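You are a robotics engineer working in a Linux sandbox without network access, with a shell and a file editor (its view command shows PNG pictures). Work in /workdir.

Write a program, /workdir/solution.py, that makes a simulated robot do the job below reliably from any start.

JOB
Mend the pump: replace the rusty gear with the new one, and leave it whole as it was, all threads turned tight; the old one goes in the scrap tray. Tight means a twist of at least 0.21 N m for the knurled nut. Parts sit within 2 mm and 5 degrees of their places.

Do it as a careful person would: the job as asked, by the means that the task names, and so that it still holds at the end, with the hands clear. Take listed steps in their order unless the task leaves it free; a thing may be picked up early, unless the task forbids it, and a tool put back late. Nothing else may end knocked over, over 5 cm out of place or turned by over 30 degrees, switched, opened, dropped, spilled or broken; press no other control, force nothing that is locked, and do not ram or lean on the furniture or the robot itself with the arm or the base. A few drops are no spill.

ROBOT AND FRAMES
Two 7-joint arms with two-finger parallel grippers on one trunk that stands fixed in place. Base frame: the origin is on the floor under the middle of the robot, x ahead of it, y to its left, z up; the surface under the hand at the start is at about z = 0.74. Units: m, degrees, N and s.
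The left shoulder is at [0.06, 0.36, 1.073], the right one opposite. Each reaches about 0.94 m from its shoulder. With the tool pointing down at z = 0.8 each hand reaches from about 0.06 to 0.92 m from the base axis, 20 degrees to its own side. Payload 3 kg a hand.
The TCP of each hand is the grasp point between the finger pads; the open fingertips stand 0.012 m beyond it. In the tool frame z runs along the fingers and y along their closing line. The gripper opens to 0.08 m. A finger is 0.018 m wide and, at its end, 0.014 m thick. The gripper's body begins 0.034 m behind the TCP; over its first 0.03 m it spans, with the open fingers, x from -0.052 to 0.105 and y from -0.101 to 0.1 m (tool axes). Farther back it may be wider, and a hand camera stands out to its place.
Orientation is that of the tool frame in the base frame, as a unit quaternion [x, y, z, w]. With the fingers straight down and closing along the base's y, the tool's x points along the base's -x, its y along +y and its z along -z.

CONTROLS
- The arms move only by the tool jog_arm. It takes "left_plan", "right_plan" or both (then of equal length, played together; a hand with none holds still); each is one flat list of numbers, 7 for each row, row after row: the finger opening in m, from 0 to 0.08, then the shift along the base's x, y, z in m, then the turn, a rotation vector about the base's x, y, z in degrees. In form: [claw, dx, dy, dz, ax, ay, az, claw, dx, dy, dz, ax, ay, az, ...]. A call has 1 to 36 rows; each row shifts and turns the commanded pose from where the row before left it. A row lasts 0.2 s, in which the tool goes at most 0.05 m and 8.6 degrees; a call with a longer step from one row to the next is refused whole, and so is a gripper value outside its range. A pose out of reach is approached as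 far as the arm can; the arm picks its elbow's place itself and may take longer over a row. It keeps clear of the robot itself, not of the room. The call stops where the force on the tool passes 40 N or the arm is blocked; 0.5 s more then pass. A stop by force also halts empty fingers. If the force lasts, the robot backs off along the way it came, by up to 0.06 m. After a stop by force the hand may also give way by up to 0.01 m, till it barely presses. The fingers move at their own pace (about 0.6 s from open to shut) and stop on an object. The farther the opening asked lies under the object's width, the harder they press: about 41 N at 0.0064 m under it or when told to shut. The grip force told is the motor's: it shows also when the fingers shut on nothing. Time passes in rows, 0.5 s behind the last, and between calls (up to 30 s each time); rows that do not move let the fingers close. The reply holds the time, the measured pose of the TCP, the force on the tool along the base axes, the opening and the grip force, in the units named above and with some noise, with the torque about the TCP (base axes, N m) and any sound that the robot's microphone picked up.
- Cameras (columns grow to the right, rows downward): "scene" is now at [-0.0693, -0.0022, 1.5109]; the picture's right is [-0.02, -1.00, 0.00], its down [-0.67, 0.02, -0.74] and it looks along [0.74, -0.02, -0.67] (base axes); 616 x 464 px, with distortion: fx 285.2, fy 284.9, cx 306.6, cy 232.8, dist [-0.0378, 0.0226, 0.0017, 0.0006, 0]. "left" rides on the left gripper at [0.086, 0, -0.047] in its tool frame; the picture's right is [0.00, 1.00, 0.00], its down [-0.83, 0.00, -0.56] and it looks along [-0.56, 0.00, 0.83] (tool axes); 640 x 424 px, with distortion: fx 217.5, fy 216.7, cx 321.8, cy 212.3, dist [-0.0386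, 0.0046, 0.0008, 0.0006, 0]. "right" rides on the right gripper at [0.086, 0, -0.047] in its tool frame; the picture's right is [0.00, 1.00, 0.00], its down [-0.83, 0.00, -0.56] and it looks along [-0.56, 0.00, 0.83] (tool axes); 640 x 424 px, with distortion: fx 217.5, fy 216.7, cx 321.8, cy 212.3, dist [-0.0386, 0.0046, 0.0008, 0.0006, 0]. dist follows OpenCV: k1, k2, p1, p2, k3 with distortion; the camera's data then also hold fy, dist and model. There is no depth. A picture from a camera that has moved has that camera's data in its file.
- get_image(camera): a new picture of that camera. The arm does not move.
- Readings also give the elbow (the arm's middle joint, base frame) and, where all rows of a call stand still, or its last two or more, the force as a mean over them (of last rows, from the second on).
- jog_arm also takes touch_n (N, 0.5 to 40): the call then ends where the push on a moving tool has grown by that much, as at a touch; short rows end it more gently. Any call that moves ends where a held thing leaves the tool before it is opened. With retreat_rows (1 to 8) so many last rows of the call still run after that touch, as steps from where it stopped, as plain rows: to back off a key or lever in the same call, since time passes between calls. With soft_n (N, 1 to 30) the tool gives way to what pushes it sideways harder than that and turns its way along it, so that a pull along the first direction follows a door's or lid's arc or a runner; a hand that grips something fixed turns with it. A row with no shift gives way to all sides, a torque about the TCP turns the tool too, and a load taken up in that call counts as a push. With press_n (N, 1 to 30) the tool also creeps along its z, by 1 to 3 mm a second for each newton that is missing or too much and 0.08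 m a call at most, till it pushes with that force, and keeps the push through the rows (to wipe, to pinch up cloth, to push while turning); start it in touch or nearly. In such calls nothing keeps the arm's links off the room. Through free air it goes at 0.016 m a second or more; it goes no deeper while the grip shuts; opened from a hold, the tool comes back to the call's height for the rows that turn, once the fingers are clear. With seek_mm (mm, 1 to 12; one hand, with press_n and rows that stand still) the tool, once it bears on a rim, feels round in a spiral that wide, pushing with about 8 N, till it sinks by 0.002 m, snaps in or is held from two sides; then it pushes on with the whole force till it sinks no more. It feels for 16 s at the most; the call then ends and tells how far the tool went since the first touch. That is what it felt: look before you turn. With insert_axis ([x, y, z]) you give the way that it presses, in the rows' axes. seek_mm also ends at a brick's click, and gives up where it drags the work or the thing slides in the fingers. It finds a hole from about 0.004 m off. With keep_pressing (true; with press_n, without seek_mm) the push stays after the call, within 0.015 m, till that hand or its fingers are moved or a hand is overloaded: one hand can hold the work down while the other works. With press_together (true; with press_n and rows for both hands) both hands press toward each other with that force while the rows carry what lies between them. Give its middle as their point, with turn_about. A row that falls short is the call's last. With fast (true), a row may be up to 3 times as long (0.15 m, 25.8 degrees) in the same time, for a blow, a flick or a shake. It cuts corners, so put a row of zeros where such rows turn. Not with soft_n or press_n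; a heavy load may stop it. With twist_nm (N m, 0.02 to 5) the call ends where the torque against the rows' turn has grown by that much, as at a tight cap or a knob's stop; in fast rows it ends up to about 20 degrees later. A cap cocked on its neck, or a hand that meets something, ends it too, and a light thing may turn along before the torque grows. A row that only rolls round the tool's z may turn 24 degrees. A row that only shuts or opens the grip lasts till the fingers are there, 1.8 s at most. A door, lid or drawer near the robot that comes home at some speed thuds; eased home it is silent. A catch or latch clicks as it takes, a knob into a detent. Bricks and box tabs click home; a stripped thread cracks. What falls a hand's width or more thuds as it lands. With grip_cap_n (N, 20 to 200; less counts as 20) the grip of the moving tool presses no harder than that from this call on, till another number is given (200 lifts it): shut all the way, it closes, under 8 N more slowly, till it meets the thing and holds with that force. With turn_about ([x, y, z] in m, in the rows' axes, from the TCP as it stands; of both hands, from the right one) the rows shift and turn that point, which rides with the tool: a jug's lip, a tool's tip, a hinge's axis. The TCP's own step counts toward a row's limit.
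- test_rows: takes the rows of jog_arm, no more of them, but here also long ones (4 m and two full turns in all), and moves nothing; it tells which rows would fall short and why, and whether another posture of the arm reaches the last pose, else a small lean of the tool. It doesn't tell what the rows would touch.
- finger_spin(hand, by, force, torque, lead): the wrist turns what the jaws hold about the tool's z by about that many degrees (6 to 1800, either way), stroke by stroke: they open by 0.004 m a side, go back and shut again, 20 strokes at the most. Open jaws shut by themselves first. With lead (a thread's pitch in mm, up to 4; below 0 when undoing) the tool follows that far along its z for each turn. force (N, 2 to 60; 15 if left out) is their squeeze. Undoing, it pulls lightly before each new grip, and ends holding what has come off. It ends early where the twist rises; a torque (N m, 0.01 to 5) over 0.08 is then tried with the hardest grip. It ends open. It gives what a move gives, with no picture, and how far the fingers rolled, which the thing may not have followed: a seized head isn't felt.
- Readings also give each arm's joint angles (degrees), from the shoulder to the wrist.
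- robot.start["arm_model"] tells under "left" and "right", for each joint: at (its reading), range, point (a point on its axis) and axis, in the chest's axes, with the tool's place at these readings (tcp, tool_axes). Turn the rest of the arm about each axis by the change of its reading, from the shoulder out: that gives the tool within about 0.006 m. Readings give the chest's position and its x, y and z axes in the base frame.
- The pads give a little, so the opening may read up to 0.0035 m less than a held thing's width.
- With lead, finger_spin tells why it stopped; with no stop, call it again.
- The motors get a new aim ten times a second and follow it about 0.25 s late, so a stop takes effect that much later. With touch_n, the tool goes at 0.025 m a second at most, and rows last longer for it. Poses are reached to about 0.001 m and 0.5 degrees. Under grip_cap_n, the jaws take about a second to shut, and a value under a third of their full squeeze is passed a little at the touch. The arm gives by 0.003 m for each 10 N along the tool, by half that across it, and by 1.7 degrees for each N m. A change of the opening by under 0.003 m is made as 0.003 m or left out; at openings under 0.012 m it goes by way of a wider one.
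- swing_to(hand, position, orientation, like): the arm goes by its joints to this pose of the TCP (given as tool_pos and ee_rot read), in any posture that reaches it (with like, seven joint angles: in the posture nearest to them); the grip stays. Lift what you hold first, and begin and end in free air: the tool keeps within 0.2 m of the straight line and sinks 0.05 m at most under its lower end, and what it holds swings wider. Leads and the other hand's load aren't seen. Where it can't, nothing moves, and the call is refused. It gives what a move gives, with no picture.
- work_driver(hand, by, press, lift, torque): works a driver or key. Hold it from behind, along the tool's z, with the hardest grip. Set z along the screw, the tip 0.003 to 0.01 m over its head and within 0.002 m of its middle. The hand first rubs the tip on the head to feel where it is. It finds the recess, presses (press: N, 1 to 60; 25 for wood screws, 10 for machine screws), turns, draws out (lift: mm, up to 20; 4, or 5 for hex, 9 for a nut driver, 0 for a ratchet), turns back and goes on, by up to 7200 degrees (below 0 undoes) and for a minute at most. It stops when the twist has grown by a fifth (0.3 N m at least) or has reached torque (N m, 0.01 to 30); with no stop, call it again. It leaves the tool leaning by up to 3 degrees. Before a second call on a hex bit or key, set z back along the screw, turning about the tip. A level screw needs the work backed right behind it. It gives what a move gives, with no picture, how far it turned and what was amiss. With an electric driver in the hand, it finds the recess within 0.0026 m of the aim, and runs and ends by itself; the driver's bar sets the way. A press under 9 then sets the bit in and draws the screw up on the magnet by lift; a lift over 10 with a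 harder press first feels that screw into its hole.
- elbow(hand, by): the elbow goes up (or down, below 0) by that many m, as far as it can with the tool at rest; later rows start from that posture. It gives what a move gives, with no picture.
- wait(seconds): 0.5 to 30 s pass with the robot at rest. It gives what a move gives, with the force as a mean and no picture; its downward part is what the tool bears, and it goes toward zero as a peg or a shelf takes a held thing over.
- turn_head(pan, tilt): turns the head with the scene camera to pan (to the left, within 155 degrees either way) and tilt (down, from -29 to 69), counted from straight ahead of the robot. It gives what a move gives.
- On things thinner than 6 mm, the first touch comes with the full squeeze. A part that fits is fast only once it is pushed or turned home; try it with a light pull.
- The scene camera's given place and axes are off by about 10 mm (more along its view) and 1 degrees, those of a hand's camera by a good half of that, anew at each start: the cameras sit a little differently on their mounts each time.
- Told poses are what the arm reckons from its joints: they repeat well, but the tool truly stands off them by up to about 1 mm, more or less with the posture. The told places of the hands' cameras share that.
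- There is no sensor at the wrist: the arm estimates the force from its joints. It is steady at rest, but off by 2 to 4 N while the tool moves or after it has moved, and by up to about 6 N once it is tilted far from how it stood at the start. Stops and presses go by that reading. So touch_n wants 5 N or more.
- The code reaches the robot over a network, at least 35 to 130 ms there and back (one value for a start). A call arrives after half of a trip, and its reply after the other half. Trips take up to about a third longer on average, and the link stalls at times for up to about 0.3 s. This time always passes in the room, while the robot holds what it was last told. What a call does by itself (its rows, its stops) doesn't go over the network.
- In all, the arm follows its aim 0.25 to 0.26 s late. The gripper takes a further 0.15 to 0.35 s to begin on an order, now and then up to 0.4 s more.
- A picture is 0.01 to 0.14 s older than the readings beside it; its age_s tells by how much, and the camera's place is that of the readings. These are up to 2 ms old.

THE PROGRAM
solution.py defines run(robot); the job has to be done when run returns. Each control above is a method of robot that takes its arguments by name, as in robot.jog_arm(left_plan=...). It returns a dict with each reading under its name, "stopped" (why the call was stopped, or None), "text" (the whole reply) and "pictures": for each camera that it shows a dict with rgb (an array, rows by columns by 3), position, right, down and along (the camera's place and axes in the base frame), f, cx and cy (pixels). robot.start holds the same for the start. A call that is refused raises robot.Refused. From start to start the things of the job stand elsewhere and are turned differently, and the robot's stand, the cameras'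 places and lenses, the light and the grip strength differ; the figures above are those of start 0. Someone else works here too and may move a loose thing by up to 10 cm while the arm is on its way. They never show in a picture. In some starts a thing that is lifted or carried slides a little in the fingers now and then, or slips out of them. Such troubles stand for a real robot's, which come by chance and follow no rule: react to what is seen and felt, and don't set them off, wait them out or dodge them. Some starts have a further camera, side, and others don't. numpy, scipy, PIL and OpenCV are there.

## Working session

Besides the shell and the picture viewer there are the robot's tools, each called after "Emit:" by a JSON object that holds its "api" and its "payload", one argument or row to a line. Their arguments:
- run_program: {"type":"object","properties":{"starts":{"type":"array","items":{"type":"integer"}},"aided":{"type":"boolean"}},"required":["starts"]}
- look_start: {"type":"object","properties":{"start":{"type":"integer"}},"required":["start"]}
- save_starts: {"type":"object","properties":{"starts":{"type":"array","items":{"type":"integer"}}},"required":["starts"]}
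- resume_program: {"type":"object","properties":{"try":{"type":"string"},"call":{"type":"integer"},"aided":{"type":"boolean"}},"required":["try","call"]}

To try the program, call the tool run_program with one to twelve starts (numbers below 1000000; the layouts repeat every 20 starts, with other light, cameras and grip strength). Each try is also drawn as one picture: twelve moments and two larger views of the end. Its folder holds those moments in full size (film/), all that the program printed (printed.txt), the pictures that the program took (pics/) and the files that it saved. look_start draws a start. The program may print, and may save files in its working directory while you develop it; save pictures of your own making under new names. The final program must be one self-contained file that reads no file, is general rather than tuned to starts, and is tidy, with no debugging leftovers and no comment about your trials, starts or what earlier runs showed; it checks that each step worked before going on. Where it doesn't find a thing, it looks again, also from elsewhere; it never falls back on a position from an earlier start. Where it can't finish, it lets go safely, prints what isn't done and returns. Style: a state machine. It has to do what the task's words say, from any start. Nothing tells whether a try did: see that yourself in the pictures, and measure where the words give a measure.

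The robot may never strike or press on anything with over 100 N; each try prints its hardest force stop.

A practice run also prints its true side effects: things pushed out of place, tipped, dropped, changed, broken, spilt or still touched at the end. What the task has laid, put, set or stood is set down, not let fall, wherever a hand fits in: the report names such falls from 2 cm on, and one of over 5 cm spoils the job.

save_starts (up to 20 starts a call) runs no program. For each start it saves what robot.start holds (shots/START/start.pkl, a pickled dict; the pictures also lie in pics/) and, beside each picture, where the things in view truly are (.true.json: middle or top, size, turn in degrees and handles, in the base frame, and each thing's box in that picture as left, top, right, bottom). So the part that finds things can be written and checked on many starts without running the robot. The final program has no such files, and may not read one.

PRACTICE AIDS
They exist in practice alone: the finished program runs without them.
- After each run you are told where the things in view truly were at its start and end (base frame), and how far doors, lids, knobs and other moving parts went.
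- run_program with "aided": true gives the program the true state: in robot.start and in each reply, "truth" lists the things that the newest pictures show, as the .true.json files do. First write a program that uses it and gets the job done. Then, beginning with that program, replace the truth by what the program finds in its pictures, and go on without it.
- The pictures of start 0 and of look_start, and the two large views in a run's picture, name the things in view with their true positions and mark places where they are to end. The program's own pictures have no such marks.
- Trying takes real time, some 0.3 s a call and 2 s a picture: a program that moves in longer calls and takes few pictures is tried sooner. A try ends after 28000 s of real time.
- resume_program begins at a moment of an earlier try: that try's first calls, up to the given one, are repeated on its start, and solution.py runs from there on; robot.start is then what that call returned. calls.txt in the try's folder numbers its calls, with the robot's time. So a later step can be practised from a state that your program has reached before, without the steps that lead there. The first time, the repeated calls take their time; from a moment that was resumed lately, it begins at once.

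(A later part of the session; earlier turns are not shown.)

```bash
cd /workdir && cat src/g_bench.py src/h_worker.py
```

```text
# ----------------------------------------------------------------------------
# What is known of the bench, and what can be done there
# ----------------------------------------------------------------------------

TABLE_Z = 0.74              # about; the pump's foot tells it exactly
SURE, LIKELY = 0.45, 0.3    # likeness of a thing that is found
MARGIN = 0.015              # the room that a travelling hand keeps


def pump_in(views, poses, reach):
    """The whole pump's pose near one of these, or None."""
    found = best_fits(views, PUMP, poses, reach, [0.01, 0.01, 0.002, 0.01, 0.01, 4], count=3)
    likeness = [agreement(views, PUMP, pose) for pose in found]
    return found[np.argmax(likeness)] if max(likeness) > 0.33 else None


def spot_pump(view):
    """The whole pump's pose from one view, or None."""
    middle = view.on_level(view.centre, TABLE_Z + 0.05)
    for point in spots([view], [view.hue_within(*TEAL)], middle, 0.6, 0.09, ())[:4]:
        poses = [shift(*at_height(point, TABLE_Z)) @ turn(z=yaw) for yaw in range(0, 360, 5)]
        pump = pump_in([view], poses, 0.04)
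        if pump is not None:
            return pump
    return None


def calibrate(views, pump):
    """Fits a camera's mount and the pump's pose to views from several sides. Returns that pose."""
    mount, first = views[0].mount, views[0].mount.pose

    def moved(x):
        return nudged(pump, np.r_[x[6:9], 0, 0, x[9]])

    def scene(x):
        mount.pose = nudged(first, x)
        return [(view, PUMP, moved(x), view.hand) for view in views] + pads_in(views[0])

    return moved(fit(scene, np.zeros(10), [0.003] * 3 + [0.7] * 3 + [0.005] * 3 + [2], (6, 5, 4, 3, 2, 1.5)))


def set_grey(view, pump):
    """Takes the table's hue in a camera from a ring round the pump."""
    ring = np.c_[np.r_[circle(0.13, corners=60), circle(0.15, corners=60)], np.zeros(120)]
    ring = carry(pump, ring)
    x, y = view.pixels(ring[view.sees(ring, [*view.hand, (PUMP, pump)])]).astype(int).T
    view.mount.grey = np.median(view.raw_hue[y, x], axis=0)


def nearest_views(views, point):
    """The three nearest views that have a point in sight."""
    views = [view for view in views if view.sees(point[None], view.hand)[0]]
    return sorted(views, key=lambda view: norm(view.camera[:3, 3] - point))[:3]


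class Obstacles:
    """Points on everything that a hand has to keep off."""

    def __init__(self, solids, table):
        self.solid_points = np.concatenate([carry(T, shape.skin) for shape, T in solids])
        self.points, self.level = np.r_[self.solid_points, table.bank], table.z

    def leave_room(self, parts, margin=0.0):
        if any(carry(T, shape.skin)[:, 2].min() < self.level + margin for shape, T, _ in parts):
            return False
        for shape, T, widened in parts:
            near = self.points[norm(self.points - T[:3, 3], axis=1) < shape.radius + 2 * (margin + widened)]
            if len(near) and shape.distances(carry(inverse(T), near), widened).min() < margin:
                return False
        return True


class Bench:
    """The pump, its parts and the things round it. A new bench has the pump whole."""

    def __init__(self, pump):
        def seat(x, z):
            return pump @ shift(x * MM, 0, z * MM)

        self.pump, self.table = pump, TableMap(pump[:3, 3])
        self.drive = seat(GEAR_X, GEAR_Z) @ turn(z=180)
        self.rusty = Gear("rusty gear", RUST, seat(-GEAR_X, GEAR_Z) @ turn(z=180))
        self.new = Gear("new gear", STEEL, self.rusty.seat)
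        self.new.pose = None
        self.plate = Flange("wear plate", PLATE, BRASS, 180, seat(0, PLATE_Z), 12.7)
        self.cover = Flange("cover", COVER, TEAL, 360, seat(0, COVER_Z), 13.5)
        self.nuts = [Nut("far nut", seat(-STUD_X, NUT_Z)), Nut("shaft-side nut", seat(STUD_X, NUT_Z))]
        self.tray, self.block = Thing("tray", TRAY, 110, RED, 180), Thing("block", BLOCK, 65, WOOD, 180)
        self.parts = [self.rusty, self.new, self.plate, self.cover, *self.nuts]
        self.things = [*self.parts, self.tray, self.block]

    def solids(self, without=None):
        return [(CASING, self.pump), (SHAFT, self.drive)] + [
            (thing.shape, thing.pose) for thing in self.things
            if thing is not without and thing.pose is not None]

    def obstacles(self, without=None):
        return Obstacles(self.solids(without), self.table)

    def is_done(self, part):
        if part is self.rusty:
            if self.tray.pose is None:
                return False
            return bool((abs(carry(inverse(self.tray.pose), part.middle)) < (0.068, 0.053, 0.04)).all())
        return part.seated and (part not in self.nuts or part.tight)

    # Finding things

    def leads(self, thing, views):
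        """Points on the table at which the views show something like the thing."""
        level = self.pump[:3, 3] + thing.shape.middle[2] * UP
        found = spots(views, [thing.mask(view) for view in views], level, 0.6, thing.size,
                      self.solids(thing))
        return [p for p in found if self.table.room_at(circle(thing.size, *p[:2])).max() > 0.01]

    def level_at(self, point, without):
        """The height at which a thing would lie at this point."""
        points = self.obstacles(without).solid_points
        return points[norm((points - point)[:, :2], axis=1) < 6 * MM, 2].max(initial=self.table.z)

    def guesses(self, thing, point):
        """Sets of poses that a thing near this point may have, and how far they may be off."""
        if thing.pose is not None and norm((thing.middle - point)[:2]) < 0.02:
            yield thing.spun(thing.pose), 0.008
        if thing.seat is not None and norm((thing.seat[:3, 3] - point)[:2]) < 0.03:
            yield [pose @ shift(z=z * MM) for pose in thing.spun(thing.seat) for z in range(0, 36, 2)], 0.004
        yield thing.rest_poses(at_height(point, self.level_at(point, thing))), 0.01 + thing.size / 3

    def identify(self, thing, views, point):
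        """Looks for a thing near a point in the views. Notes its pose, if it is there."""
        blockers, best, found = self.solids(thing), LIKELY, None
        for poses, reach in self.guesses(thing, point):
            for pose in best_fits(views, thing.shape, poses, reach, [0.004, 0.004, 0.002, 2, 2, 6], blockers):
                likeness = thing.likeness(views, pose, blockers)
                if likeness > best:
                    best, found = likeness, pose
            if best > SURE:
                break
        if found is not None:
            known = thing.pose is not None
            if known and thing.period == 180 and twist_between(found, thing.pose) > 90:
                found = found @ turn(z=180)
            thing.pose = found
        return found is not None

    def confirm(self, thing, view):
        """Checks in one view that a thing is still where it was found, and refines its place."""
        blockers, spread = self.solids(thing), [0.004, 0.004, 1e-5, 0.01, 0.01, 3]
        pose = best_fits([view], thing.shape, [thing.pose], 0.006, spread, blockers)[0]
        there = thing.likeness([view], pose, blockers) > LIKELY
        if there:
            thing.pose = pose
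        return there

    def read_teeth(self, view, blockers):
        """Turns the new gear's seat so that its teeth go between the drive gear's."""
        blockers = [(CASING, self.pump), *blockers]
        drive = best_fits([view], DRIVE_GEAR, self.new.spun(self.drive), 0.0015,
                          [0.001, 0.001, 1e-5, 0.01, 0.01, 5], blockers)[0]
        if agreement([view], DRIVE_GEAR, drive, blockers) > LIKELY:
            turned = wrapped(bearing(drive[:3, 0]) - bearing(self.drive[:3, 0]), TOOTH)
            self.drive, self.new.seat = self.drive @ turn(z=turned), self.new.seat @ turn(z=-turned)

    def viewpoint(self, hand, point, earlier, lowest, without):
        """A tool pose from which the camera sees a point well, from a side that is new."""
        inward = at_height(hand.shoulder - point, 0)
        options = []
        for back in (0, 0.04, 0.08, 0.13, 0.2):
            for height in lowest + np.array([0, 0.03, 0.07, 0.12, 0.2]):
                position = point + back * inward / norm(inward) + height * UP
                for yaw in hand.yaws(position, 25):
                    tool = stance(position, yaw)
                    camera = tool @ hand.mount.pose
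                    ray = point - camera[:3, 3]
                    apart = min([40] + [angle_between(ray, point - v.camera[:3, 3]) for v in earlier])
                    aside = max(angle_between(ray, camera[:3, 2]) - 20, 0)
                    roll = abs(yaw - hand.yaw_of(hand.aim))
                    options.append((300 * norm(ray) + aside - apart + roll / 25, tool, camera[:3, 3]))
        obstacles, solids = self.obstacles(), self.solids(without)
        for _, tool, eye in sorted(options, key=lambda option: option[0]):
            if hand.reaches(tool) and obstacles.leave_room(hand.parts(tool, OPEN), MARGIN):
                if not any(shape.hides(carry(inverse(T), point[None]), carry(inverse(T), eye))[0]
                           for shape, T in solids):
                    return tool
        return None

    # Places and grasps

    def parking(self, thing, hands):
        """Free points on the table within reach of the hands, the nearest first."""
        points = self.table.cells[::5, ::5].reshape(-1, 3)
        points = points[self.table.room_at(points) > thing.shape.radius + 0.012]
        solid = self.obstacles(thing).solid_points
        points = points[cKDTree(solid[:, :2]).query(points[:, :2])[0] > thing.shape.radius + 0.04]
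        if thing is not self.new and self.new.pose is not None:
            points = points[norm(points - self.new.middle, axis=1) > thing.shape.radius + 0.1]
        for hand in hands:
            points = points[abs(norm((points - hand.shoulder)[:, :2], axis=1) - 0.56) < 0.16]
        chosen = []
        for point in points[np.argsort(norm(points - thing.middle, axis=1))]:
            if len(chosen) < 8 and all(norm(point - other) > 0.05 for other in chosen):
                chosen.append(point)
        return chosen

    def in_tray(self):
        return [carry(self.tray.pose, np.array([x, y, 4]) * MM)
                for x, y in ((0, 0), (30, 0), (-30, 0), (30, 18), (-30, 18), (30, -18), (-30, -18))]

    @staticmethod
    def landing(hand, grip, opening, choices, yaw, obstacles):
        """The first pose out of sets of choices to which a hand with this grip can take a thing."""
        for poses in choices:
            options = [(pose, pose @ inverse(grip)) for pose in poses]
            for pose, tool in sorted(options, key=lambda option: abs(hand.yaw_of(option[1]) - yaw)):
                if hand.reaches(tool) and obstacles.leave_room(hand.parts(tool, opening)):
                    return pose
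        return None
# ----------------------------------------------------------------------------
# The two hands at the bench: one works, the other waits aside
# ----------------------------------------------------------------------------

HIGH = TABLE_Z + 0.32       # a hand at this height passes over everything


class Worker:
    """Travels and looks. `hands` has the hand that is nearer to the pump first."""

    def __init__(self, robot):
        self.hands = [Hand(robot, name) for name in ("right", "left")]
        self.hand = self.hands[0]
        self.bench = None

    def parts(self, tool):
        """The working hand's solids at a pose, with what it holds."""
        hand = self.hand
        if hand.load is None:
            return hand.parts(tool, hand.claw)
        return [*hand.parts(tool, hand.gap), (hand.load.shape, tool @ hand.grip, 0)]

    def above(self, tool):
        """The lowest pose over this one at which the hand has room to travel."""
        obstacles = self.bench.obstacles(self.hand.load)
        for rise in np.arange(0, 0.3, 0.003):
            if obstacles.leave_room(self.parts(shift(z=rise) @ tool), MARGIN):
                break
        return shift(z=rise) @ tool

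    def travel(self, target):
        """Takes the hand to a pose by the lowest way that has room."""
        hand, obstacles = self.hand, self.bench.obstacles(self.hand.load)
        for z in np.arange(min(hand.aim[2, 3], target[2, 3], HIGH), HIGH + 0.01, 0.01):
            start, end = raised_to(hand.aim, z), raised_to(target, z)
            way = hand.way(start, end, step=0.015, swing=10)
            if all(obstacles.leave_room(self.parts(pose), MARGIN - 0.003) for pose in way):
                break
        hand.go(start, end, target)

    def stand_aside(self, hand):
        """Takes an empty hand up and out to its own side."""
        aside = at_height(hand.shoulder + (0.33, math.copysign(0.2, hand.shoulder[1]), 0), HIGH)
        start = hand.aim
        if norm(start[:3, 3] - aside) > 0.01:
            inward = 0.12 * (aside - start[:3, 3]) / norm(aside - start[:3, 3])
            hand.move(shift(z=0.08) @ start, raised_to(shift(*inward) @ start, HIGH), stance(aside, 0))

    def take_over(self, hand):
        for other in self.hands:
            if other is not hand:
                self.stand_aside(other)
        self.hand = hand

    def look_at(self, point, count, lowest=0.09, without=None):
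        """Views of a point from different sides; fewer, if there is no room for them."""
        self.hand.claw, views = OPEN, []
        for _ in range(count):
            tool = self.bench.viewpoint(self.hand, point, views, lowest, without)
            if tool is not None:
                self.travel(tool)
                views.append(self.hand.look())
        return views

    def study(self, point, count, lowest=0.09, without=None):
        """As look_at, with the other hand if the point is far from this one."""
        def span(hand):
            return norm((point - hand.shoulder)[:2])

        if span(self.hand) > 0.82:
            self.take_over(min(self.hands, key=span))
        return self.look_at(point, count, lowest, without)

    def first_views(self):
        """Views from where the hands stand, and then from high up all over the table."""
        views = [hand.look() for hand in self.hands]
        for view in views:
            mount_by_pads(view)
            view.mount.grey = np.median(view.raw_hue, axis=(0, 1))
        yield from views
        for hand in self.hands:
            self.take_over(hand)
            for x, y, yaw in ((0.45, 0.3, 0), (0.55, 0.1, 0), (0.55, 0.4, 0), (0.6, 0.2, 90), (0.6, 0.2, -90)):
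                hand.go(raised_to(hand.aim, HIGH), stance((x, math.copysign(y, hand.shoulder[1]), HIGH), yaw))
                yield hand.look()

    def measure(self):
        """Measures the pump, both cameras and the table. Returns the views that it took."""
        pumps, views = {}, []
        for hand in reversed(self.hands):
            self.take_over(hand)
            pump = self.bench.pump
            own_side = pump[:3, 3] + (0, math.copysign(0.14, hand.shoulder[1]), 0)
            wide = self.look_at(own_side, 1, HIGH - TABLE_Z - 0.02)
            close = self.look_at(pump[:3, 3] + 0.115 * UP, 3, 0.05)
            poses = [pump @ turn(z=a + b) for a in (0, 180) for b in (-4, -2, 0, 2, 4)]
            pump = pump_in(close, poses, 0.02) if len(close) == 3 else None
            if pump is None:
                raise Trouble("the pump does not show from close by")
            pumps[hand] = calibrate(close, pump)
            set_grey(close[0], pumps[hand])
            views += wide + close
        self.bench = Bench(pumps[self.hand])
        for hand in self.hands:
            error = self.bench.pump[:3, 3] - pumps[hand][:3, 3]
            hand.mount.offset, hand.aim = hand.mount.offset + error, shift(*error) @ hand.aim
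        return views

    def lookouts(self):
        """Points from over which the whole table can be searched."""
        middle = self.bench.pump[:3, 3]
        return [middle + (x, y, 0.02) for y in (-0.14, 0.14, -0.38, 0.38) for x in (-0.12, 0.12)]

    def find(self, thing, leads):
        """Finds a thing by the leads, then by what shows near them, then all over the table."""
        bench, lookouts, visited = self.bench, self.lookouts(), []
        while (leads or lookouts) and len(visited) < 16:
            if leads:
                point = leads.pop(0)
                views = self.study(at_height(point, point[2] + thing.shape.middle[2]), 2, 0.07, thing)
                if views and bench.identify(thing, views, point):
                    for view in views:
                        bench.table.add(view, bench.solids())
                    return
                visited.append(point)
            else:
                views = self.study(lookouts.pop(0), 2, 0.16, thing)
            if views:
                near = views[0].on_level(views[0].centre, bench.table.z)
                leads += [p for p in bench.leads(thing, views) if norm(p - near) < 0.3][:2]
            leads = [p for p in leads if all(norm((p - q)[:2]) > 0.015 for q in visited)]
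        raise Trouble(f"the {thing.name} is not to be found")

    def look_at_load(self):
        """Measures how the load sits in the fingers now. Returns the view."""
        hand, thing = self.hand, self.hand.load
        view, blockers = hand.look(), self.bench.solids(thing)
        poses = [view.tool @ turn(y=a) @ grip for a in (0, -4, 4, -9, 9, -15, 15, -22, 22, -30, 30)
                 for grip in thing.spun(hand.grip)]
        pose = search([view], thing.shape, poses, 0.015, view.tool[:3, (0, 2)].T, blockers)[0][1]
        pose = refined([view], thing.shape, pose, [0.003, 0.0005, 0.003, 0.5, 4, 2], blockers, view.tool)
        if thing.likeness([view], pose, blockers) < LIKELY:
            raise Trouble(f"the {thing.name} does not show in the fingers")
        hand.grip = inverse(view.tool) @ pose
        thing.pose = pose
        return view
```

```bash
cd /workdir && cat src/i_job.py dbg.py dev.py
```

```text
# ----------------------------------------------------------------------------
# The job, as a state machine
# ----------------------------------------------------------------------------

MOST_TROUBLES, MOST_ERRANDS = 14, 32
SNUG, TIGHT = 0.2, 0.38     # twists (N m) that end the running down and the tightening of a nut
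NUDGES = ((0, 0, 0), (0, 0, 0), (0.8, 0, 4), (-0.8, 0, -4), (0, 0.8, 0), (0, -0.8, 0))  # mm, mm, degrees


class State(Enum):
    FIND_PUMP = auto()
    SURVEY = auto()
    CHOOSE = auto()
    LOCATE = auto()
    PLAN = auto()
    GRASP = auto()
    UNSCREW = auto()
    LIFT = auto()
    CARRY = auto()
    LOWER = auto()
    SCREW = auto()
    TIGHTEN = auto()
    RELEASE = auto()
    RECOVER = auto()
    PUT_DOWN = auto()
    CLEAR = auto()
    END = auto()


class Goal(Enum):
    SEAT = "its seat"
    TRAY = "the tray"
    TABLE = "the table"


class Job(Worker):
    """Each state is the method of its name, which returns the next state.

    An errand takes one part to one goal: CHOOSE, LOCATE, PLAN, GRASP, (UNSCREW,) LIFT, CARRY,
    LOWER, (SCREW, TIGHTEN,) RELEASE, LOCATE. Trouble in any state leads to RECOVER.
    """

    def __init__(self, robot):
        super().__init__(robot)
        self.refusal = robot.Refused
        self.surveyed = False
        self.troubles = self.errands = self.misses = 0
        self.seen = set()               # the things that were found since anything was touched
        self.part = self.goal = self.grasp_used = self.target = None
        self.points, self.tilt = [], 0  # where and how the part may be set down
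        self.giving_up_load = False

    def run(self):
        state = State.FIND_PUMP
        while state is not State.END:
            try:
                state = getattr(self, state.name.lower())()
            except (Trouble, self.refusal) as trouble:
                print(f"Trouble in {state.name}: {trouble}")
                self.troubles += 1
                state = State.END if state is State.CLEAR else State.RECOVER
        self.report()

    def report(self):
        if not self.surveyed:
            print("Not done: the pump could not be measured, and nothing was touched.")
            return
        undone = [part.name for part in self.bench.parts if not self.bench.is_done(part)]
        if undone:
            print("Not done: not in place, or not tight:", ", ".join(undone))
        else:
            print("Done: the new gear is in, the pump is whole and tight, the rusty gear is in the tray.")

    # Getting to know the bench

    def find_pump(self):
        for view in self.first_views():
            pump = spot_pump(view)
            if pump is not None:
                self.hands.sort(key=lambda hand: norm(pump[:3, 3] - hand.shoulder))
                self.bench = Bench(pump)
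                set_grey(view, pump)
                self.bench.table.add(view, self.bench.solids())
                return State.SURVEY
        return State.CLEAR

    def survey(self):
        views, bench = self.measure(), self.bench
        for view in views:
            bench.table.add(view, bench.solids())
        for thing in (bench.tray, bench.block):
            any(bench.identify(thing, nearest_views(views, point), point)
                for point in bench.leads(thing, views)[:3])
        bench.table = TableMap(bench.pump[:3, 3])
        for view in views:
            bench.table.add(view, bench.solids())
        self.find(bench.new, bench.leads(bench.new, views)[:3])
        self.surveyed = True
        return State.CHOOSE

    def choose(self):
        """Takes the first part that isn't where it belongs, or what has to come off before it."""
        bench = self.bench
        undone = [part for part in bench.parts if not bench.is_done(part)]
        if not undone or self.errands >= MOST_ERRANDS:
            return State.CLEAR
        part = undone[0]
        covered = part not in bench.nuts and (part.on_pump or part is not bench.rusty)
        over = [other for other in bench.parts[bench.parts.index(part) + 1:] if covered and other.on_pump]
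        if over:
            self.part, self.goal = over[-1], Goal.TABLE
        else:
            self.part, self.goal = part, Goal.TRAY if part is bench.rusty else Goal.SEAT
        if self.goal is Goal.TRAY and bench.tray.pose is None:
            self.find(bench.tray, [])
        return State.PLAN if self.part in self.seen else State.LOCATE

    def locate(self):
        self.find(self.part, [self.part.middle])
        self.seen.add(self.part)
        return State.CHOOSE

    # Planning an errand

    def choices(self, grip):
        """The sets of poses that the part may be taken to with a grip, the best set first."""
        part = self.part
        if self.goal is Goal.SEAT:
            return [part.alike(part.entry)] if part.may_enter(grip) else []
        return (part.set_poses(point, self.tilt, grip) for point in self.points)

    def landing(self, hand, tool, grip, obstacles):
        """The pose to take the part to from a tool pose, or None."""
        screwing = self.goal is Goal.SEAT and self.part in self.bench.nuts
        yaw = 360 if screwing else hand.yaw_of(tool)
        return self.bench.landing(hand, grip, self.grasp_used.opening, self.choices(grip), yaw, obstacles)

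    def stages(self):
        """The goal, and then ways to bring the part into a better position on the table."""
        bench, part = self.bench, self.part
        tilts = [tilt for tilt in part.rests if tilt < tilt_of(part.pose) + 15]
        if self.goal is Goal.SEAT:
            yield Goal.SEAT, [], 0
        if self.goal is Goal.TRAY:
            yield from ((Goal.TRAY, bench.in_tray(), tilt) for tilt in tilts)
        hands = self.hands if part is bench.rusty else self.hands[:1]
        points = bench.parking(part, self.hands if self.goal is not Goal.TABLE else hands)
        yield from ((Goal.TABLE, points or bench.parking(part, hands), tilt) for tilt in tilts)

    def plan(self):
        """Finds a hand and a grasp that take the part to its goal, or a stage nearer to it."""
        part = self.part
        before, after = self.bench.obstacles(), self.bench.obstacles(part)
        for self.goal, self.points, self.tilt in list(self.stages()):
            for hand in self.hands:
                def cost(grasp):
                    return grasp.drawback + abs(hand.yaw_of(part.pose @ grasp.tool) - hand.yaw_of(hand.aim)) / 20

                for self.grasp_used in sorted(part.grasps(), key=cost):
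                    if self.will_do(hand, before, after):
                        self.errands += 1
                        print(f"The {hand.name} hand takes the {part.name} to {self.goal.value}.")
                        return State.GRASP
        raise Trouble(f"no hand can take the {part.name} as it lies")

    def will_do(self, hand, before, after):
        grasp = self.grasp_used
        pick = self.part.pose @ grasp.tool
        if not (hand.reaches(pick) and before.leave_room(hand.parts(pick, grasp.opening))):
            return False
        landing = self.landing(hand, pick, inverse(grasp.tool), after)
        if landing is None:
            return False
        self.take_over(hand)
        return hand.can_pass(pick, landing @ grasp.tool)

    # Taking, carrying and putting

    def grasp(self):
        hand, part, grasp = self.hand, self.part, self.grasp_used
        hand.claw = grasp.opening
        self.travel(self.above(part.pose @ grasp.tool))
        self.seen.clear()
        if not self.bench.confirm(part, hand.look()):
            print(f"The {part.name} is no longer where it was.")
            self.errands -= 0.5
            return State.LOCATE
        if part in self.bench.nuts and part.on_pump:
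            part.pose = part.upright_on_stud()
        tool = part.pose @ grasp.tool
        hand.go(raised_to(tool, hand.aim[2, 3]))
        hand.move(tool, step=0.004, touch_n=8)
        if distance(hand.pose, tool) > 2.5 * MM:
            raise Trouble(f"the fingers met something on the way to the {part.name}")
        hand.go(tool)
        self.close_on_part()
        if part in self.bench.nuts and part.on_pump:
            return State.SCREW if self.goal is Goal.SEAT and not part.jammed else State.UNSCREW
        hand.load, hand.grip = part, inverse(grasp.tool)
        return State.LIFT

    def close_on_part(self):
        self.hand.set_fingers(0.0)
        if not -4.5 * MM < self.hand.gap - self.grasp_used.width < 2.5 * MM:
            raise Trouble(f"the fingers shut to {self.hand.gap / MM:.1f} mm on the {self.part.name}")

    def check_hold(self):
        if self.hand.gap < self.grasp_used.width - 6 * MM:
            raise Trouble(f"the {self.part.name} slipped out of the fingers")

    def lift(self):
        self.misses = 0
        self.hand.go(self.above(self.hand.aim), step=0.008)
        self.check_hold()
        return State.CARRY

    def aim_at_goal(self):
        """Takes the load over its goal. Returns the tool pose in which it gets there."""
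        hand = self.hand
        self.target = self.landing(hand, hand.aim, hand.grip, self.bench.obstacles(self.part))
        if self.target is None:
            raise Trouble(f"the {self.part.name} cannot be put in {self.goal.value} as it is held")
        x, y, spin = NUDGES[self.misses]
        spin *= self.part is self.bench.new
        tool = nudged(self.target, np.array([x * MM, y * MM, 0, 0, 0, spin])) @ inverse(hand.grip)
        self.travel(self.above(tool))
        self.check_hold()
        return tool

    def carry(self):
        bench = self.bench
        self.aim_at_goal()
        view = self.look_at_load()
        if self.goal is Goal.SEAT and self.part is bench.new:
            bench.read_teeth(view, [(GEAR, bench.new.pose)])
        if self.goal is Goal.TRAY and not bench.confirm(bench.tray, view):
            bench.tray.pose = None
            raise Trouble("the tray is no longer where it was")
        return State.LOWER

    def lower(self):
        """Lowers the load till it touches, and looks whether it is then where it should be."""
        hand, part = self.hand, self.part
        tool = self.aim_at_goal()
        hand.move(shift(z=-2 * MM) @ tool, step=0.002, touch_n=6)
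        self.check_hold()
        self.look_at_load()
        if self.goal is not Goal.SEAT:
            if part.pose[2, 3] > self.target[2, 3] + 3 * MM:
                raise Trouble(f"the {part.name} met something above {self.goal.value}")
            return State.RELEASE
        if part.matches(part.pose, self.target):
            return State.SCREW if part in self.bench.nuts else State.RELEASE
        self.misses += 1
        print(f"The {part.name} stops {(part.pose - self.target)[2, 3] / MM:.1f} mm above its place.")
        if self.misses == len(NUDGES):
            raise Trouble(f"the {part.name} does not go in")
        hand.go(self.above(hand.aim), step=0.008)
        return State.CARRY

    def release(self):
        hand = self.hand
        hand.set_fingers(self.grasp_used.opening)
        hand.load, self.giving_up_load = None, False
        hand.claw = OPEN
        clear = self.above(hand.aim)
        hand.claw = self.grasp_used.opening
        hand.go(clear, step=0.015)
        return State.LOCATE

    # The nuts

    def nut_grip(self, yaw):
        """The tool pose on the nut's head at a yaw."""
        return stance(self.part.pose[:3, 3] + self.grasp_used.tool[2, 3] * UP, yaw)

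    def stroke_ends(self):
        """The least and the greatest yaw at which the fingers have room to open round the nut."""
        hand, obstacles = self.hand, self.bench.obstacles(self.part)
        head = self.part.seat[:3, 3] + self.grasp_used.tool[2, 3] * UP
        yaws = [yaw for yaw in hand.yaws(head, 5)
                if obstacles.leave_room(hand.parts(stance(head, yaw), self.grasp_used.opening))]
        if len(yaws) < 20:
            raise Trouble(f"there is no room to turn the {self.part.name}")
        return yaws[0], yaws[-1]

    def wind(self, yaw, **manner):
        """Turns the gripped nut till the tool has a yaw, going along with the thread.

        Returns whether it got there without a stop.
        """
        hand, nut = self.hand, self.part

        def rise(to):
            return max((to - start) / 360 * PITCH, min((nut.seat - nut.pose)[2, 3], 0))

        start = hand.yaw_of(hand.aim)
        free = hand.move(stance(at_height(nut.seat[:3, 3], hand.aim[2, 3] + rise(yaw)), yaw), **manner)
        nut.pose = shift(z=rise(hand.yaw_of(hand.aim))) @ nut.pose
        return free

    def regrip(self, yaw):
        """Takes the nut anew at a yaw; the open fingers go back above the drive shaft."""
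        hand, over = self.hand, shift(z=10 * MM)
        hand.set_fingers(self.grasp_used.opening)
        hand.load = None
        hand.move(over @ self.nut_grip(hand.yaw_of(hand.aim)), step=0.015)
        hand.go(over @ self.nut_grip(yaw), swing=22)
        hand.go(self.nut_grip(yaw), step=0.015)
        self.close_on_part()

    def comes_off(self):
        """Pulls lightly at the gripped nut."""
        hand = self.hand
        start = hand.aim
        hand.move(shift(z=7 * MM) @ start, step=0.0015, touch_n=8)
        if hand.pose[2, 3] > start[2, 3] + 3.5 * MM:
            return True
        hand.move(start)
        return False

    def unscrew(self):
        hand, nut = self.hand, self.part
        least, greatest = self.stroke_ends()
        nut.tight = False
        for _ in range(14):
            if not self.wind(greatest, swing=22):
                raise Trouble(f"the {nut.name} does not turn")
            if (nut.pose - nut.entry)[2, 3] > -1.5 * PITCH and self.comes_off():
                hand.load, hand.grip = nut, inverse(self.grasp_used.tool)
                nut.jammed = False
                return State.LIFT
            nut.pose = shift(z=min((nut.entry - nut.pose)[2, 3], 0)) @ nut.pose
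            self.regrip(least)
        raise Trouble(f"the {nut.name} does not come off")

    def screw(self):
        """Runs the nut down, slowly over the last turns, till it is snug."""
        nut = self.part
        least, greatest = self.stroke_ends()
        nut.pose, nut.jammed, early_stops = nut.upright_on_stud(), True, 0
        for _ in range(14):
            height = (nut.pose - nut.seat)[2, 3]
            stopped = not self.wind(least, swing=22 if height > 1.5 * PITCH else 7, twist_nm=SNUG)
            self.regrip(greatest)
            if stopped and (nut.pose - nut.seat)[2, 3] < PITCH:
                return State.TIGHTEN
            early_stops += stopped
            if early_stops > 3:
                break
        raise Trouble(f"the {nut.name} does not run down")

    def tighten(self):
        hand, nut = self.hand, self.part
        if self.wind(hand.yaw_of(hand.aim) - 60, swing=2, twist_nm=TIGHT):
            self.troubles += 0.5
            return State.SCREW if self.troubles < MOST_TROUBLES else State.RELEASE
        nut.tight, nut.jammed = True, False
        return State.RELEASE

    # When things go wrong, and at the end

    def recover(self):
        hand, bench = self.hand, self.bench
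        self.seen.clear()
        hand.aim = hand.pose
        if hand.load is not None:
            self.part.pose = hand.pose @ hand.grip
            if hand.gap < self.grasp_used.width - 6 * MM:
                hand.load = None
            elif self.giving_up_load or self.troubles >= MOST_TROUBLES:
                return State.PUT_DOWN
            else:
                self.giving_up_load = True
                self.goal, self.points, self.tilt = Goal.TABLE, bench.parking(self.part, self.hands[:1])[1:], 0
                return State.LIFT
        if self.troubles >= MOST_TROUBLES:
            return State.CLEAR
        if not self.surveyed:
            return State.FIND_PUMP
        return State.RELEASE if hand.claw < OPEN else State.CHOOSE

    def put_down(self):
        """Sets the load on a free spot by touch alone, or where it is if the hand cannot leave."""
        hand = self.hand
        try:
            for point in self.bench.parking(self.part, [hand])[:1]:
                self.travel(self.above(shift(*at_height(point - self.part.middle, 0)) @ hand.aim))
        except Trouble as trouble:
            print(f"Trouble in PUT_DOWN: {trouble}")
        hand.move(placed(hand.aim, at_height(hand.aim[:3, 3], self.bench.table.z)), step=0.003, touch_n=6)
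        self.part.pose = hand.pose @ hand.grip
        return State.RELEASE

    def clear(self):
        if self.hand.claw == 0:
            self.hand.set_fingers(self.grasp_used.opening)
        self.take_over(None)
        return State.END


def run(robot):
    Job(robot).run()


# ======================= development only =======================
import time as _time, pickle as _pickle, traceback as _tb
np.set_printoptions(precision=1,suppress=True,linewidth=220)
_LOG=open('log.txt','w',buffering=1); _J=[None]; _T0=_time.time(); _TRUTH={}; _N=[0]; _print=print
def log(*a):
    t=max(h.readings['time'] for h in _J[0].hands) if _J[0] else 0
    _print(f'{t:6.1f}',*a,file=_LOG)
def print(*a):
    _print(*a); log('>>',*a)
def _p(T):
    return f'({T[0,3]*1e3:.1f},{T[1,3]*1e3:.1f},{T[2,3]*1e3:.1f}) tilt {tilt_of(T):.1f} yaw {bearing(T[:3,0]):.1f}'
def _t(h,T):
    return f'({T[0,3]*1e3:.1f},{T[1,3]*1e3:.1f},{T[2,3]*1e3:.1f}) yaw {h.yaw_of(T):.1f} lean {lean_of(T)}'
def _truth(thing):
    key={'cover':'pump cover','tray':'scrap tray','block':'gear block'}.get(thing.name,'knurled nut' if 'nut' in thing.name else thing.name)
    c=[t for t in _TRUTH.get('now',[]) if t['name']==key and 'centre' in t]
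    if not c or thing.pose is None: return ''
    t=min(c,key=lambda t:norm(np.array(t['centre'])-thing.middle))
    return f" | truth-est {(np.array(t['centre'])-thing.middle)*1e3} tilt {t['tilt']} yaw {t['yaw']}"
def _wrap(cls,name,after):
    f=getattr(cls,name)
    def g(self,*a,**k):
        t=_time.process_time(); r=f(self,*a,**k); after(self,r,_time.process_time()-t,*a,**k); return r
    setattr(cls,name,g)
def _state(name):
    f=getattr(Job,name)
    def g(self):
        _J[0]=self; log('==',name.upper(),self.part.name if self.part else '',self.goal.name if self.goal else '',f'real {_time.time()-_T0:.0f} cpu {_time.process_time():.0f} call {_N[0]}')
        return f(self)
    setattr(Job,name,g)
for _s in State:
    if _s is not State.END: _state(_s.name.lower())
def _jog(h,r,dt,rows,**k):
    if 'truth' in h.readings: _TRUTH['now']=h.readings['truth']
    snd=[x for x in h.readings['text'].split('\n') if 'sound' in x.lower() or 'heard' in x.lower()]
    log('   jog',h.name[0],len(rows),k or '',_t(h,h.pose),'gap',round(h.gap*1e3,1),'F',np.array(h.reading('contact_force')),'err',(h.pose-h.aim)[:3,3]*1e3,'' if r else 'STOP '+h.readings['stopped'][:110],*snd)
_wrap(Hand,'jog',_jog)
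_wrap(Hand,'can_pass',lambda h,r,dt,*p:log('   can_pass',h.name,r,*[_t(h,T) for T in p]))
_SC=[]
_wrap(Thing,'likeness',lambda s,r,dt,views,pose,bl:_SC.append(f'{r:.2f}/{agreement(views,s.shape,pose,bl):.2f}@{tilt_of(pose):.0f}'))
def _sc():
    s=' '.join(_SC); _SC.clear(); return s
_wrap(Bench,'identify',lambda b,r,dt,th,views,pt:log('  identify',th.name,r,_p(th.pose) if r else pt*1e3,_sc(),f'{dt:.1f}s',_truth(th) if r else '', f'seat-miss {(th.pose-th.seat)[:3,3]*1e3}' if r and th.seat is not None and th.on_pump else ''))
_wrap(Bench,'confirm',lambda b,r,dt,th,v:log('  confirm',th.name,r,_p(th.pose),_sc(),_truth(th)))
_wrap(Bench,'read_teeth',lambda b,r,dt,*a:log('  teeth',bearing(b.drive[:3,0])))
_wrap(Bench,'leads',lambda b,r,dt,th,v:log('  leads',th.name,*[p[:2]*1e3 for p in r[:6]],f'{dt:.1f}s'))
_wrap(Worker,'measure',lambda w,r,dt:log('  pump',_p(w.bench.pump),*[(h.name,(h.mount.pose-h.mount.told)[:3,3]*1e3,h.mount.offset*1e3,h.mount.grey*100) for h in w.hands]))
_lal=Worker.look_at_load
def _look_at_load(self):
    g=self.hand.grip
    try: return _lal(self)
    finally:
        n=self.hand.grip; log('  load',self.hand.load.name,'grip change',(n-g)[:3,3]*1e3,rotation_vector(n@inverse(g)),_p(self.hand.load.pose),_sc(),_truth(self.hand.load), 'target-miss',(self.hand.load.pose-self.target)[:3,3]*1e3)
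Worker.look_at_load=_look_at_load
class _R:
    def __init__(s,r): s._r=r; s.start=r.start; s.Refused=r.Refused
    def __getattr__(s,n):
        def f(**k):
            _N[0]+=1; r=getattr(s._r,n)(**k)
            if 'truth' in r: _TRUTH['now']=r['truth']
            if n=='get_image': log('   pic',_N[0],k['camera'])
            if n=='test_rows' and 'fall short' in r['text']: log('   ',r['text'][:200].replace('\n',' '))
            return r
        return f
def _look(h,v,dt):
    _META[_N[0]]=dict(told=v.told,gap=v.gap,mount=v.mount.pose,mtold=v.mount.told,offset=v.mount.offset,grey=v.mount.grey,hand=h.name,grip=h.grip,
        things={t.name:t.pose for t in _J[0].bench.things} if _J[0].bench else None,pump=_J[0].bench.pump if _J[0].bench else None)
    _pickle.dump(_META,open('meta.pkl','wb'))
_META={}; _wrap(Hand,'look',_look)
def run(robot):
    try: Job(_R(robot)).run()
    except Exception: log(_tb.format_exc()); raise
# development helpers (not part of the solution)
import json,glob,pickle,os,sys,time
_ns={}
for _f in sorted(glob.glob('/workdir/src/*.py')):
    exec(compile(open(_f).read(),_f,'exec'),globals())
class _S:
    def support(self):
        """For each point, 0 to 1: whether an edge has its crest there."""
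        slope = self.profile(np.array([-2.0, -0.7, 0.0, 0.7, 2.0]))
        crest = slope[:, 1:4].max(1)
        share = crest / np.maximum(slope.max(1), 1e-6)
        return crest * crest / (crest * crest + 1) * share ** 2

Trace.support=_S.support
def load_pic(png):
    d=json.load(open(png[:-4]+'.json')); d['rgb']=cv2.imread(png)[:,:,::-1].copy(); return d
def tool_of(r,h):
    T=shift(*r[h+'_tool_pos']); T[:3,:3]=Rotation.from_quat(r[h+'_ee_rot']).as_matrix(); return T
def start_of(n): return pickle.load(open(f'/workdir/shots/{n}/start.pkl','rb'))
def told(n,h):
    s=start_of(n); return inverse(tool_of(s,h))@camera_pose(s['pictures'][h])
def overlay(view,items,scale=3,pad=25,crop=True,rot=True):
    im=cv2.resize(np.clip(view.rgb[:,:,::-1],0,255).astype(np.uint8),None,fx=scale,fy=scale,interpolation=cv2.INTER_CUBIC)
    allp=[]
    for shape,pose,*bl in items:
        t=Trace(view,shape,pose,bl[0] if bl else ()); s=t.support()
        for p,v in zip(t.pixels,s):
            q=((p+0.5)*scale-0.5)
            cv2.circle(im,(int(round(q[0]*8)),int(round(q[1]*8))),8,(0,int(255*min(1,2*v)),255 if v<0.5 else 0) if v<0.5 else (255,0,255),-1,cv2.LINE_AA,3)
        allp.append(t.pixels)
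    allp=np.concatenate(allp) if allp else np.zeros((0,2))
    if crop and len(allp):
        a=np.maximum(allp.min(0)-pad,0).astype(int)*scale;b=(allp.max(0)+pad).astype(int)*scale
        im=im[a[1]:b[1],a[0]:b[0]]
    return cv2.rotate(im,cv2.ROTATE_180) if rot else im
def run_dir(r): return sorted(glob.glob(f'/workdir/runs/{r}*'))[0]
def run_meta(r): return pickle.load(open(run_dir(r)+'/meta.pkl','rb'))
def run_view(r,n,meta=None):
    m=(meta or run_meta(r))[n]; mt=Mount(m['mtold']); mt.pose=m['mount']; mt.grey=m['grey']; mt.offset=m['offset']
    v=View(load_pic(f"{run_dir(r)}/pics/{n:03d}_{m['hand']}.png"),mt,m['told'][:3,3],m['gap']); v.meta=m; return v
def run_bench(v):
    b=Bench(v.meta['pump'])
    for t in b.things: t.pose=v.meta['things'][t.name]
    return b
```

```bash
cd /workdir; ls runs | tail -5; ls runs/014_start2 | head -20; ls runs/014_start2/pics | head -12; head -12 runs/014_start2/calls.txt | cut -c1-160
```

```text
012_start2
012_start6
012_start7
013_start2
014_start2
calls.txt
film
film.png
log.txt
meta.pkl
pics
printed.txt
solution.py
000_left.json
000_left.png
000_right.json
000_right.png
000_scene.json
000_scene.png
001_right.json
001_right.png
002_left.json
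002_left.png
003_right.json
003_right.png
1 0.1 s get_image
2 0.2 s get_image
3 0.2 s get_image
4 0.4 s get_image
5 8.5 s jog_arm
6 12.0 s jog_arm
7 12.1 s get_image
8 15.2 s jog_arm
9 16.2 s jog_arm
10 17.2 s jog_arm
11 17.3 s get_image
12 24.6 s jog_arm
```

```bash
cd /workdir && awk '/== PLAN new gear/{f=1} f' runs/014_start2/log.txt | sed 's/real.*call/call/' | cut -c1-210 | head -70
```

```text
 610.9 == PLAN new gear SEAT call 324
 610.9    can_pass right True (569.9,-303.3,788.8) yaw 75.0 lean [0. 0.] (630.0,-118.9,808.0) yaw 69.5 lean [0.2 0.5]
 610.9 >> The right hand takes the new gear to its seat.
 610.9 == GRASP new gear SEAT call 325
 614.5    jog r 8  (570.1,-304.3,821.9) yaw 75.2 lean [-0.1 -0.1] gap 29.7 F [ 0.3 -0.3 -0.7] err [ 0.2 -1.   0.1] 
 615.5    jog r 2  (570.2,-302.5,821.5) yaw 74.7 lean [-0.1 -0.1] gap 29.7 F [ 0.  -0.8 -1. ] err [ 0.3  0.8 -0.3] 
 616.4    jog r 2  (570.1,-303.6,821.6) yaw 75.2 lean [ 0.4 -0.1] gap 29.7 F [-0.7 -0.5 -0.6] err [ 0.2 -0.3 -0.2] 
 616.4    pic 329 right
 616.4   confirm new gear True (570.4,-303.1,739.9) tilt 0.6 yaw 26.3 0.67/0.67@1  | truth-est [-0.3  0.9 -0.3] tilt 0 yaw 82.0
 617.6    jog r 2  (570.1,-303.7,821.5) yaw 75.2 lean [ 0.4 -0.1] gap 29.7 F [-0.7 -0.5 -0.7] err [ 0.2 -0.7 -0.3] 
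 618.6    jog r 2  (570.4,-302.6,822.5) yaw 75.2 lean [-0.1  0.5] gap 29.7 F [ 0.5 -0.3 -0.7] err [0.5 0.4 0.7] 
 619.6    jog r 2  (569.9,-302.7,821.4) yaw 75.2 lean [-0.1 -0.1] gap 29.7 F [ 0.3  0.6 -0.6] err [-0.   0.3 -0.4] 
 622.6    jog r 12 {'touch_n': 8} (570.3,-303.0,788.0) yaw 75.2 lean [-0.1 -0.1] gap 29.7 F [0.7 0.3 1.6] err [ 0.4 -0.  -0.8] 
 623.6    jog r 2  (570.3,-303.0,788.0) yaw 75.2 lean [-0.1 -0.1] gap 29.7 F [0.7 0.4 1.4] err [ 0.4 -0.  -0.8] 
 624.6    jog r 2  (569.3,-303.0,789.2) yaw 75.2 lean [-0.1 -0.1] gap 29.7 F [1.2 0.6 0.3] err [-0.6 -0.   0.4] 
 625.6    jog r 2  (570.3,-303.0,788.7) yaw 75.2 lean [-0.1 -0.1] gap 29.7 F [1.  0.4 0.4] err [ 0.4 -0.  -0.1] 
 627.0    jog r 1  (570.3,-303.0,788.7) yaw 75.2 lean [-0.2 -0.1] gap 13.6 F [1.3 0.2 0.3] err [ 0.4 -0.  -0.1] 
 627.0 == LIFT new gear SEAT call 337
 628.6    jog r 5  (569.9,-303.0,803.9) yaw 75.2 lean [-0.1 -0.1] gap 13.6 F [ 2.2  1.1 -3.9] err [-0.  -0.   0.1] 
 628.6 == CARRY new gear SEAT call 338
 630.0    jog r 15  (569.6,-303.7,866.7) yaw 75.2 lean [-0.  -0.2] gap 0.0 F [ 1.8 -0.1 -1.7] err [0. 0. 0.] STOP stopped in row 4 (right hand): the held thing left the tool; the commanded pose is now the measu
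 630.0 >> Trouble in CARRY: the right hand was stopped: stopped in row 4 (right hand): the held thing left the tool; the commanded pose is now the measured one
 630.0 == RECOVER new gear SEAT call 339
 630.0 == RELEASE new gear SEAT call 339
 631.2    jog r 1  (569.4,-303.6,866.6) yaw 75.2 lean [-0.1 -0.1] gap 29.9 F [ 2.2 -0.3 -1. ] err [-0.2  0.1 -0.1] 
 632.2    jog r 2  (569.4,-303.6,866.6) yaw 75.2 lean [-0.1 -0.1] gap 29.9 F [ 2.2 -0.1 -1.1] err [-0.2  0.1 -0.1] 
 632.2 == LOCATE new gear SEAT call 341
 637.9    jog r 21  (530.7,-307.7,942.0) yaw 179.4 lean [-0.  -0.1] gap 79.8 F [0.3 0.  0. ] err [ 0.4  0.3 -0.6] 
 638.9    jog r 2  (530.7,-307.9,943.1) yaw 179.4 lean [-0.  -0.1] gap 79.8 F [ 0.2 -0.5  0.1] err [0.4 0.1 0.5] 
 639.9    jog r 2  (529.6,-308.0,942.1) yaw 180.0 lean [ 0.  -0.1] gap 79.8 F [ 0.  -0.6  0.7] err [-0.7 -0.  -0.5] 
 639.9    pic 345 right
 644.7    jog r 20  (569.6,-304.7,942.5) yaw 77.3 lean [0.3 0.1] gap 79.8 F [-1.  -0.1 -0.6] err [-0.4 -1.1 -0.1] 
 645.7    jog r 2  (569.6,-303.5,942.4) yaw 76.9 lean [-0.3  0. ] gap 79.8 F [ 0.8 -0.7 -0.1] err [-0.4  0.1 -0.2] 
 645.7    pic 348 right
 645.7   identify new gear True (570.6,-303.6,739.2) tilt 0.3 yaw 29.3 0.03/0.03@1 0.64/0.64@0 0.59/0.59@180 0.31/0.31@42 0.19/0.19@127 0.19/0.19@42 0.19/0.19@42 2.6s  | truth-est [-0.6  0.4  0.4] tilt 0 yaw 85
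 645.7 == CHOOSE new gear SEAT call 348
 645.7 == PLAN new gear SEAT call 348
 645.7    can_pass right True (570.3,-303.6,788.1) yaw 75.0 lean [-0. -0.] (630.0,-118.9,807.9) yaw 66.3 lean [-0.   0.3]
 645.7 >> The right hand takes the new gear to its seat.
 645.7 == GRASP new gear SEAT call 349
 652.1    jog r 11  (570.3,-303.2,820.9) yaw 75.0 lean [-0.1 -0.1] gap 30.4 F [1.6 0.8 0.7] err [-0.   0.4 -0.2] 
 652.1    pic 351 right
 652.1   confirm new gear True (570.4,-303.2,739.2) tilt 0.3 yaw 29.5 0.62/0.62@0  | truth-est [-0.4  0.   0.4] tilt 0 yaw 85.0
 653.3    jog r 2  (570.3,-303.2,820.9) yaw 75.0 lean [-0.1 -0.1] gap 30.4 F [1.4 0.9 0.4] err [ 0.1  0.1 -0.2] 
 656.3    jog r 12 {'touch_n': 8} (570.5,-302.8,788.4) yaw 75.0 lean [-0.1 -0.1] gap 30.4 F [0.7 1.3 1.3] err [0.3 0.5 0.3] 
 657.4    jog r 2  (570.5,-302.7,788.4) yaw 75.0 lean [-0.1 -0.1] gap 30.4 F [0.9 1.4 1.3] err [0.3 0.6 0.3] 
 658.4    jog r 2  (570.6,-303.8,787.1) yaw 75.0 lean [-0.1 -0.1] gap 30.4 F [0.4 2.3 0.6] err [ 0.4 -0.5 -1. ] 
 659.4    jog r 2  (569.6,-302.6,788.1) yaw 75.0 lean [-0.1 -0.1] gap 30.4 F [ 0.4  0.2 -0.1] err [-0.6  0.7  0. ] 
 660.6    jog r 1  (569.6,-302.6,788.1) yaw 75.0 lean [-0.1 -0.1] gap 13.8 F [0.6 0.4 0. ] err [-0.6  0.7  0. ] 
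 660.6 == LIFT new gear SEAT call 357
 662.2    jog r 5  (569.8,-302.7,804.0) yaw 75.0 lean [-0.1 -0.1] gap 13.8 F [ 0.2  0.6 -2.5] err [-0.4  0.6  0.9] 
 663.1    jog r 2  (569.6,-303.5,802.7) yaw 75.0 lean [-0.1 -0.1] gap 13.8 F [ 0.6  1.5 -1.8] err [-0.6 -0.2 -0.4] 
 664.1    jog r 2  (570.5,-303.7,803.2) yaw 75.6 lean [ 0.4 -0.1] gap 13.8 F [ 0.   0.7 -2.3] err [ 0.3 -0.4  0.1] 
 664.1 == CARRY new gear SEAT call 360
 668.3    jog r 16  (630.5,-119.0,889.1) yaw 66.7 lean [0.3 0.3] gap 13.8 F [-0.8 -0.1 -2. ] err [ 0.5 -0.1  0.2] 
 669.3    jog r 2  (630.3,-118.8,888.6) yaw 66.3 lean [-0.2  0.4] gap 13.8 F [-0.1 -0.5 -1.5] err [ 0.3  0.1 -0.3] 
 669.3    pic 363 right
 669.3   load new gear grip change [ 0.8  0.3 -1.5] [-0.2 -2.1 -0.4] (629.6,-119.5,841.3) tilt 2.0 yaw 21.0 0.48/0.48@2  | truth-est [ 0.5  1.2 -0.7] tilt 1 yaw 77.0 target-miss [-0.3 -0.6 82.2]
 669.3   teeth -90.38621470100753
 669.3 == LOWER new gear SEAT call 363
 672.0    jog r 6  (631.7,-116.7,887.1) yaw 65.8 lean [-2.2  1. ] gap 13.8 F [-0.7 -0.3 -1.3] err [ 0.6 -0.  -0.2] 
 679.3    jog r 45 {'touch_n': 6} (631.7,-116.8,827.7) yaw 65.8 lean [-2.2  1. ] gap 13.8 F [ 0.6  0.2 -1.7] err [0. 0. 0.] STOP stopped in row 34 (right hand): the force on the tool changed by as much as was a
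 679.3    pic 366 right
 679.3   load new gear grip change [-0.2  0.1  0.4] [-0.1  0.4 -0.2] (630.5,-118.9,780.0) tilt 0.5 yaw 20.8 0.41/0.41@0  | truth-est [ 0.2  0.6 -0.4] tilt 2 yaw 76.0 target-miss [ 0.5  0.  21. ]
 679.3 >> The new gear stops 21.0 mm above its place.
 682.9    jog r 11  (631.3,-116.5,887.5) yaw 65.8 lean [-2.2  1. ] gap 13.8 F [ 0.7  0.3 -3.5] err [-0.4  0.3 -0.2] 
 682.9 == CARRY new gear SEAT call 367
 684.8    jog r 6  (630.5,-116.9,887.1) yaw 65.8 lean [-1.6  1. ] gap 13.8 F [ 0.2  0.4 -2.7] err [-0.5  0.2 -0.6] 
 685.8    jog r 2  (631.5,-117.0,887.7) yaw 65.8 lean [-1.6  0.5] gap 13.8 F [ 0.8  0.9 -2.5] err [ 0.5  0.1 -0. ] 
 685.8    pic 370 right
```

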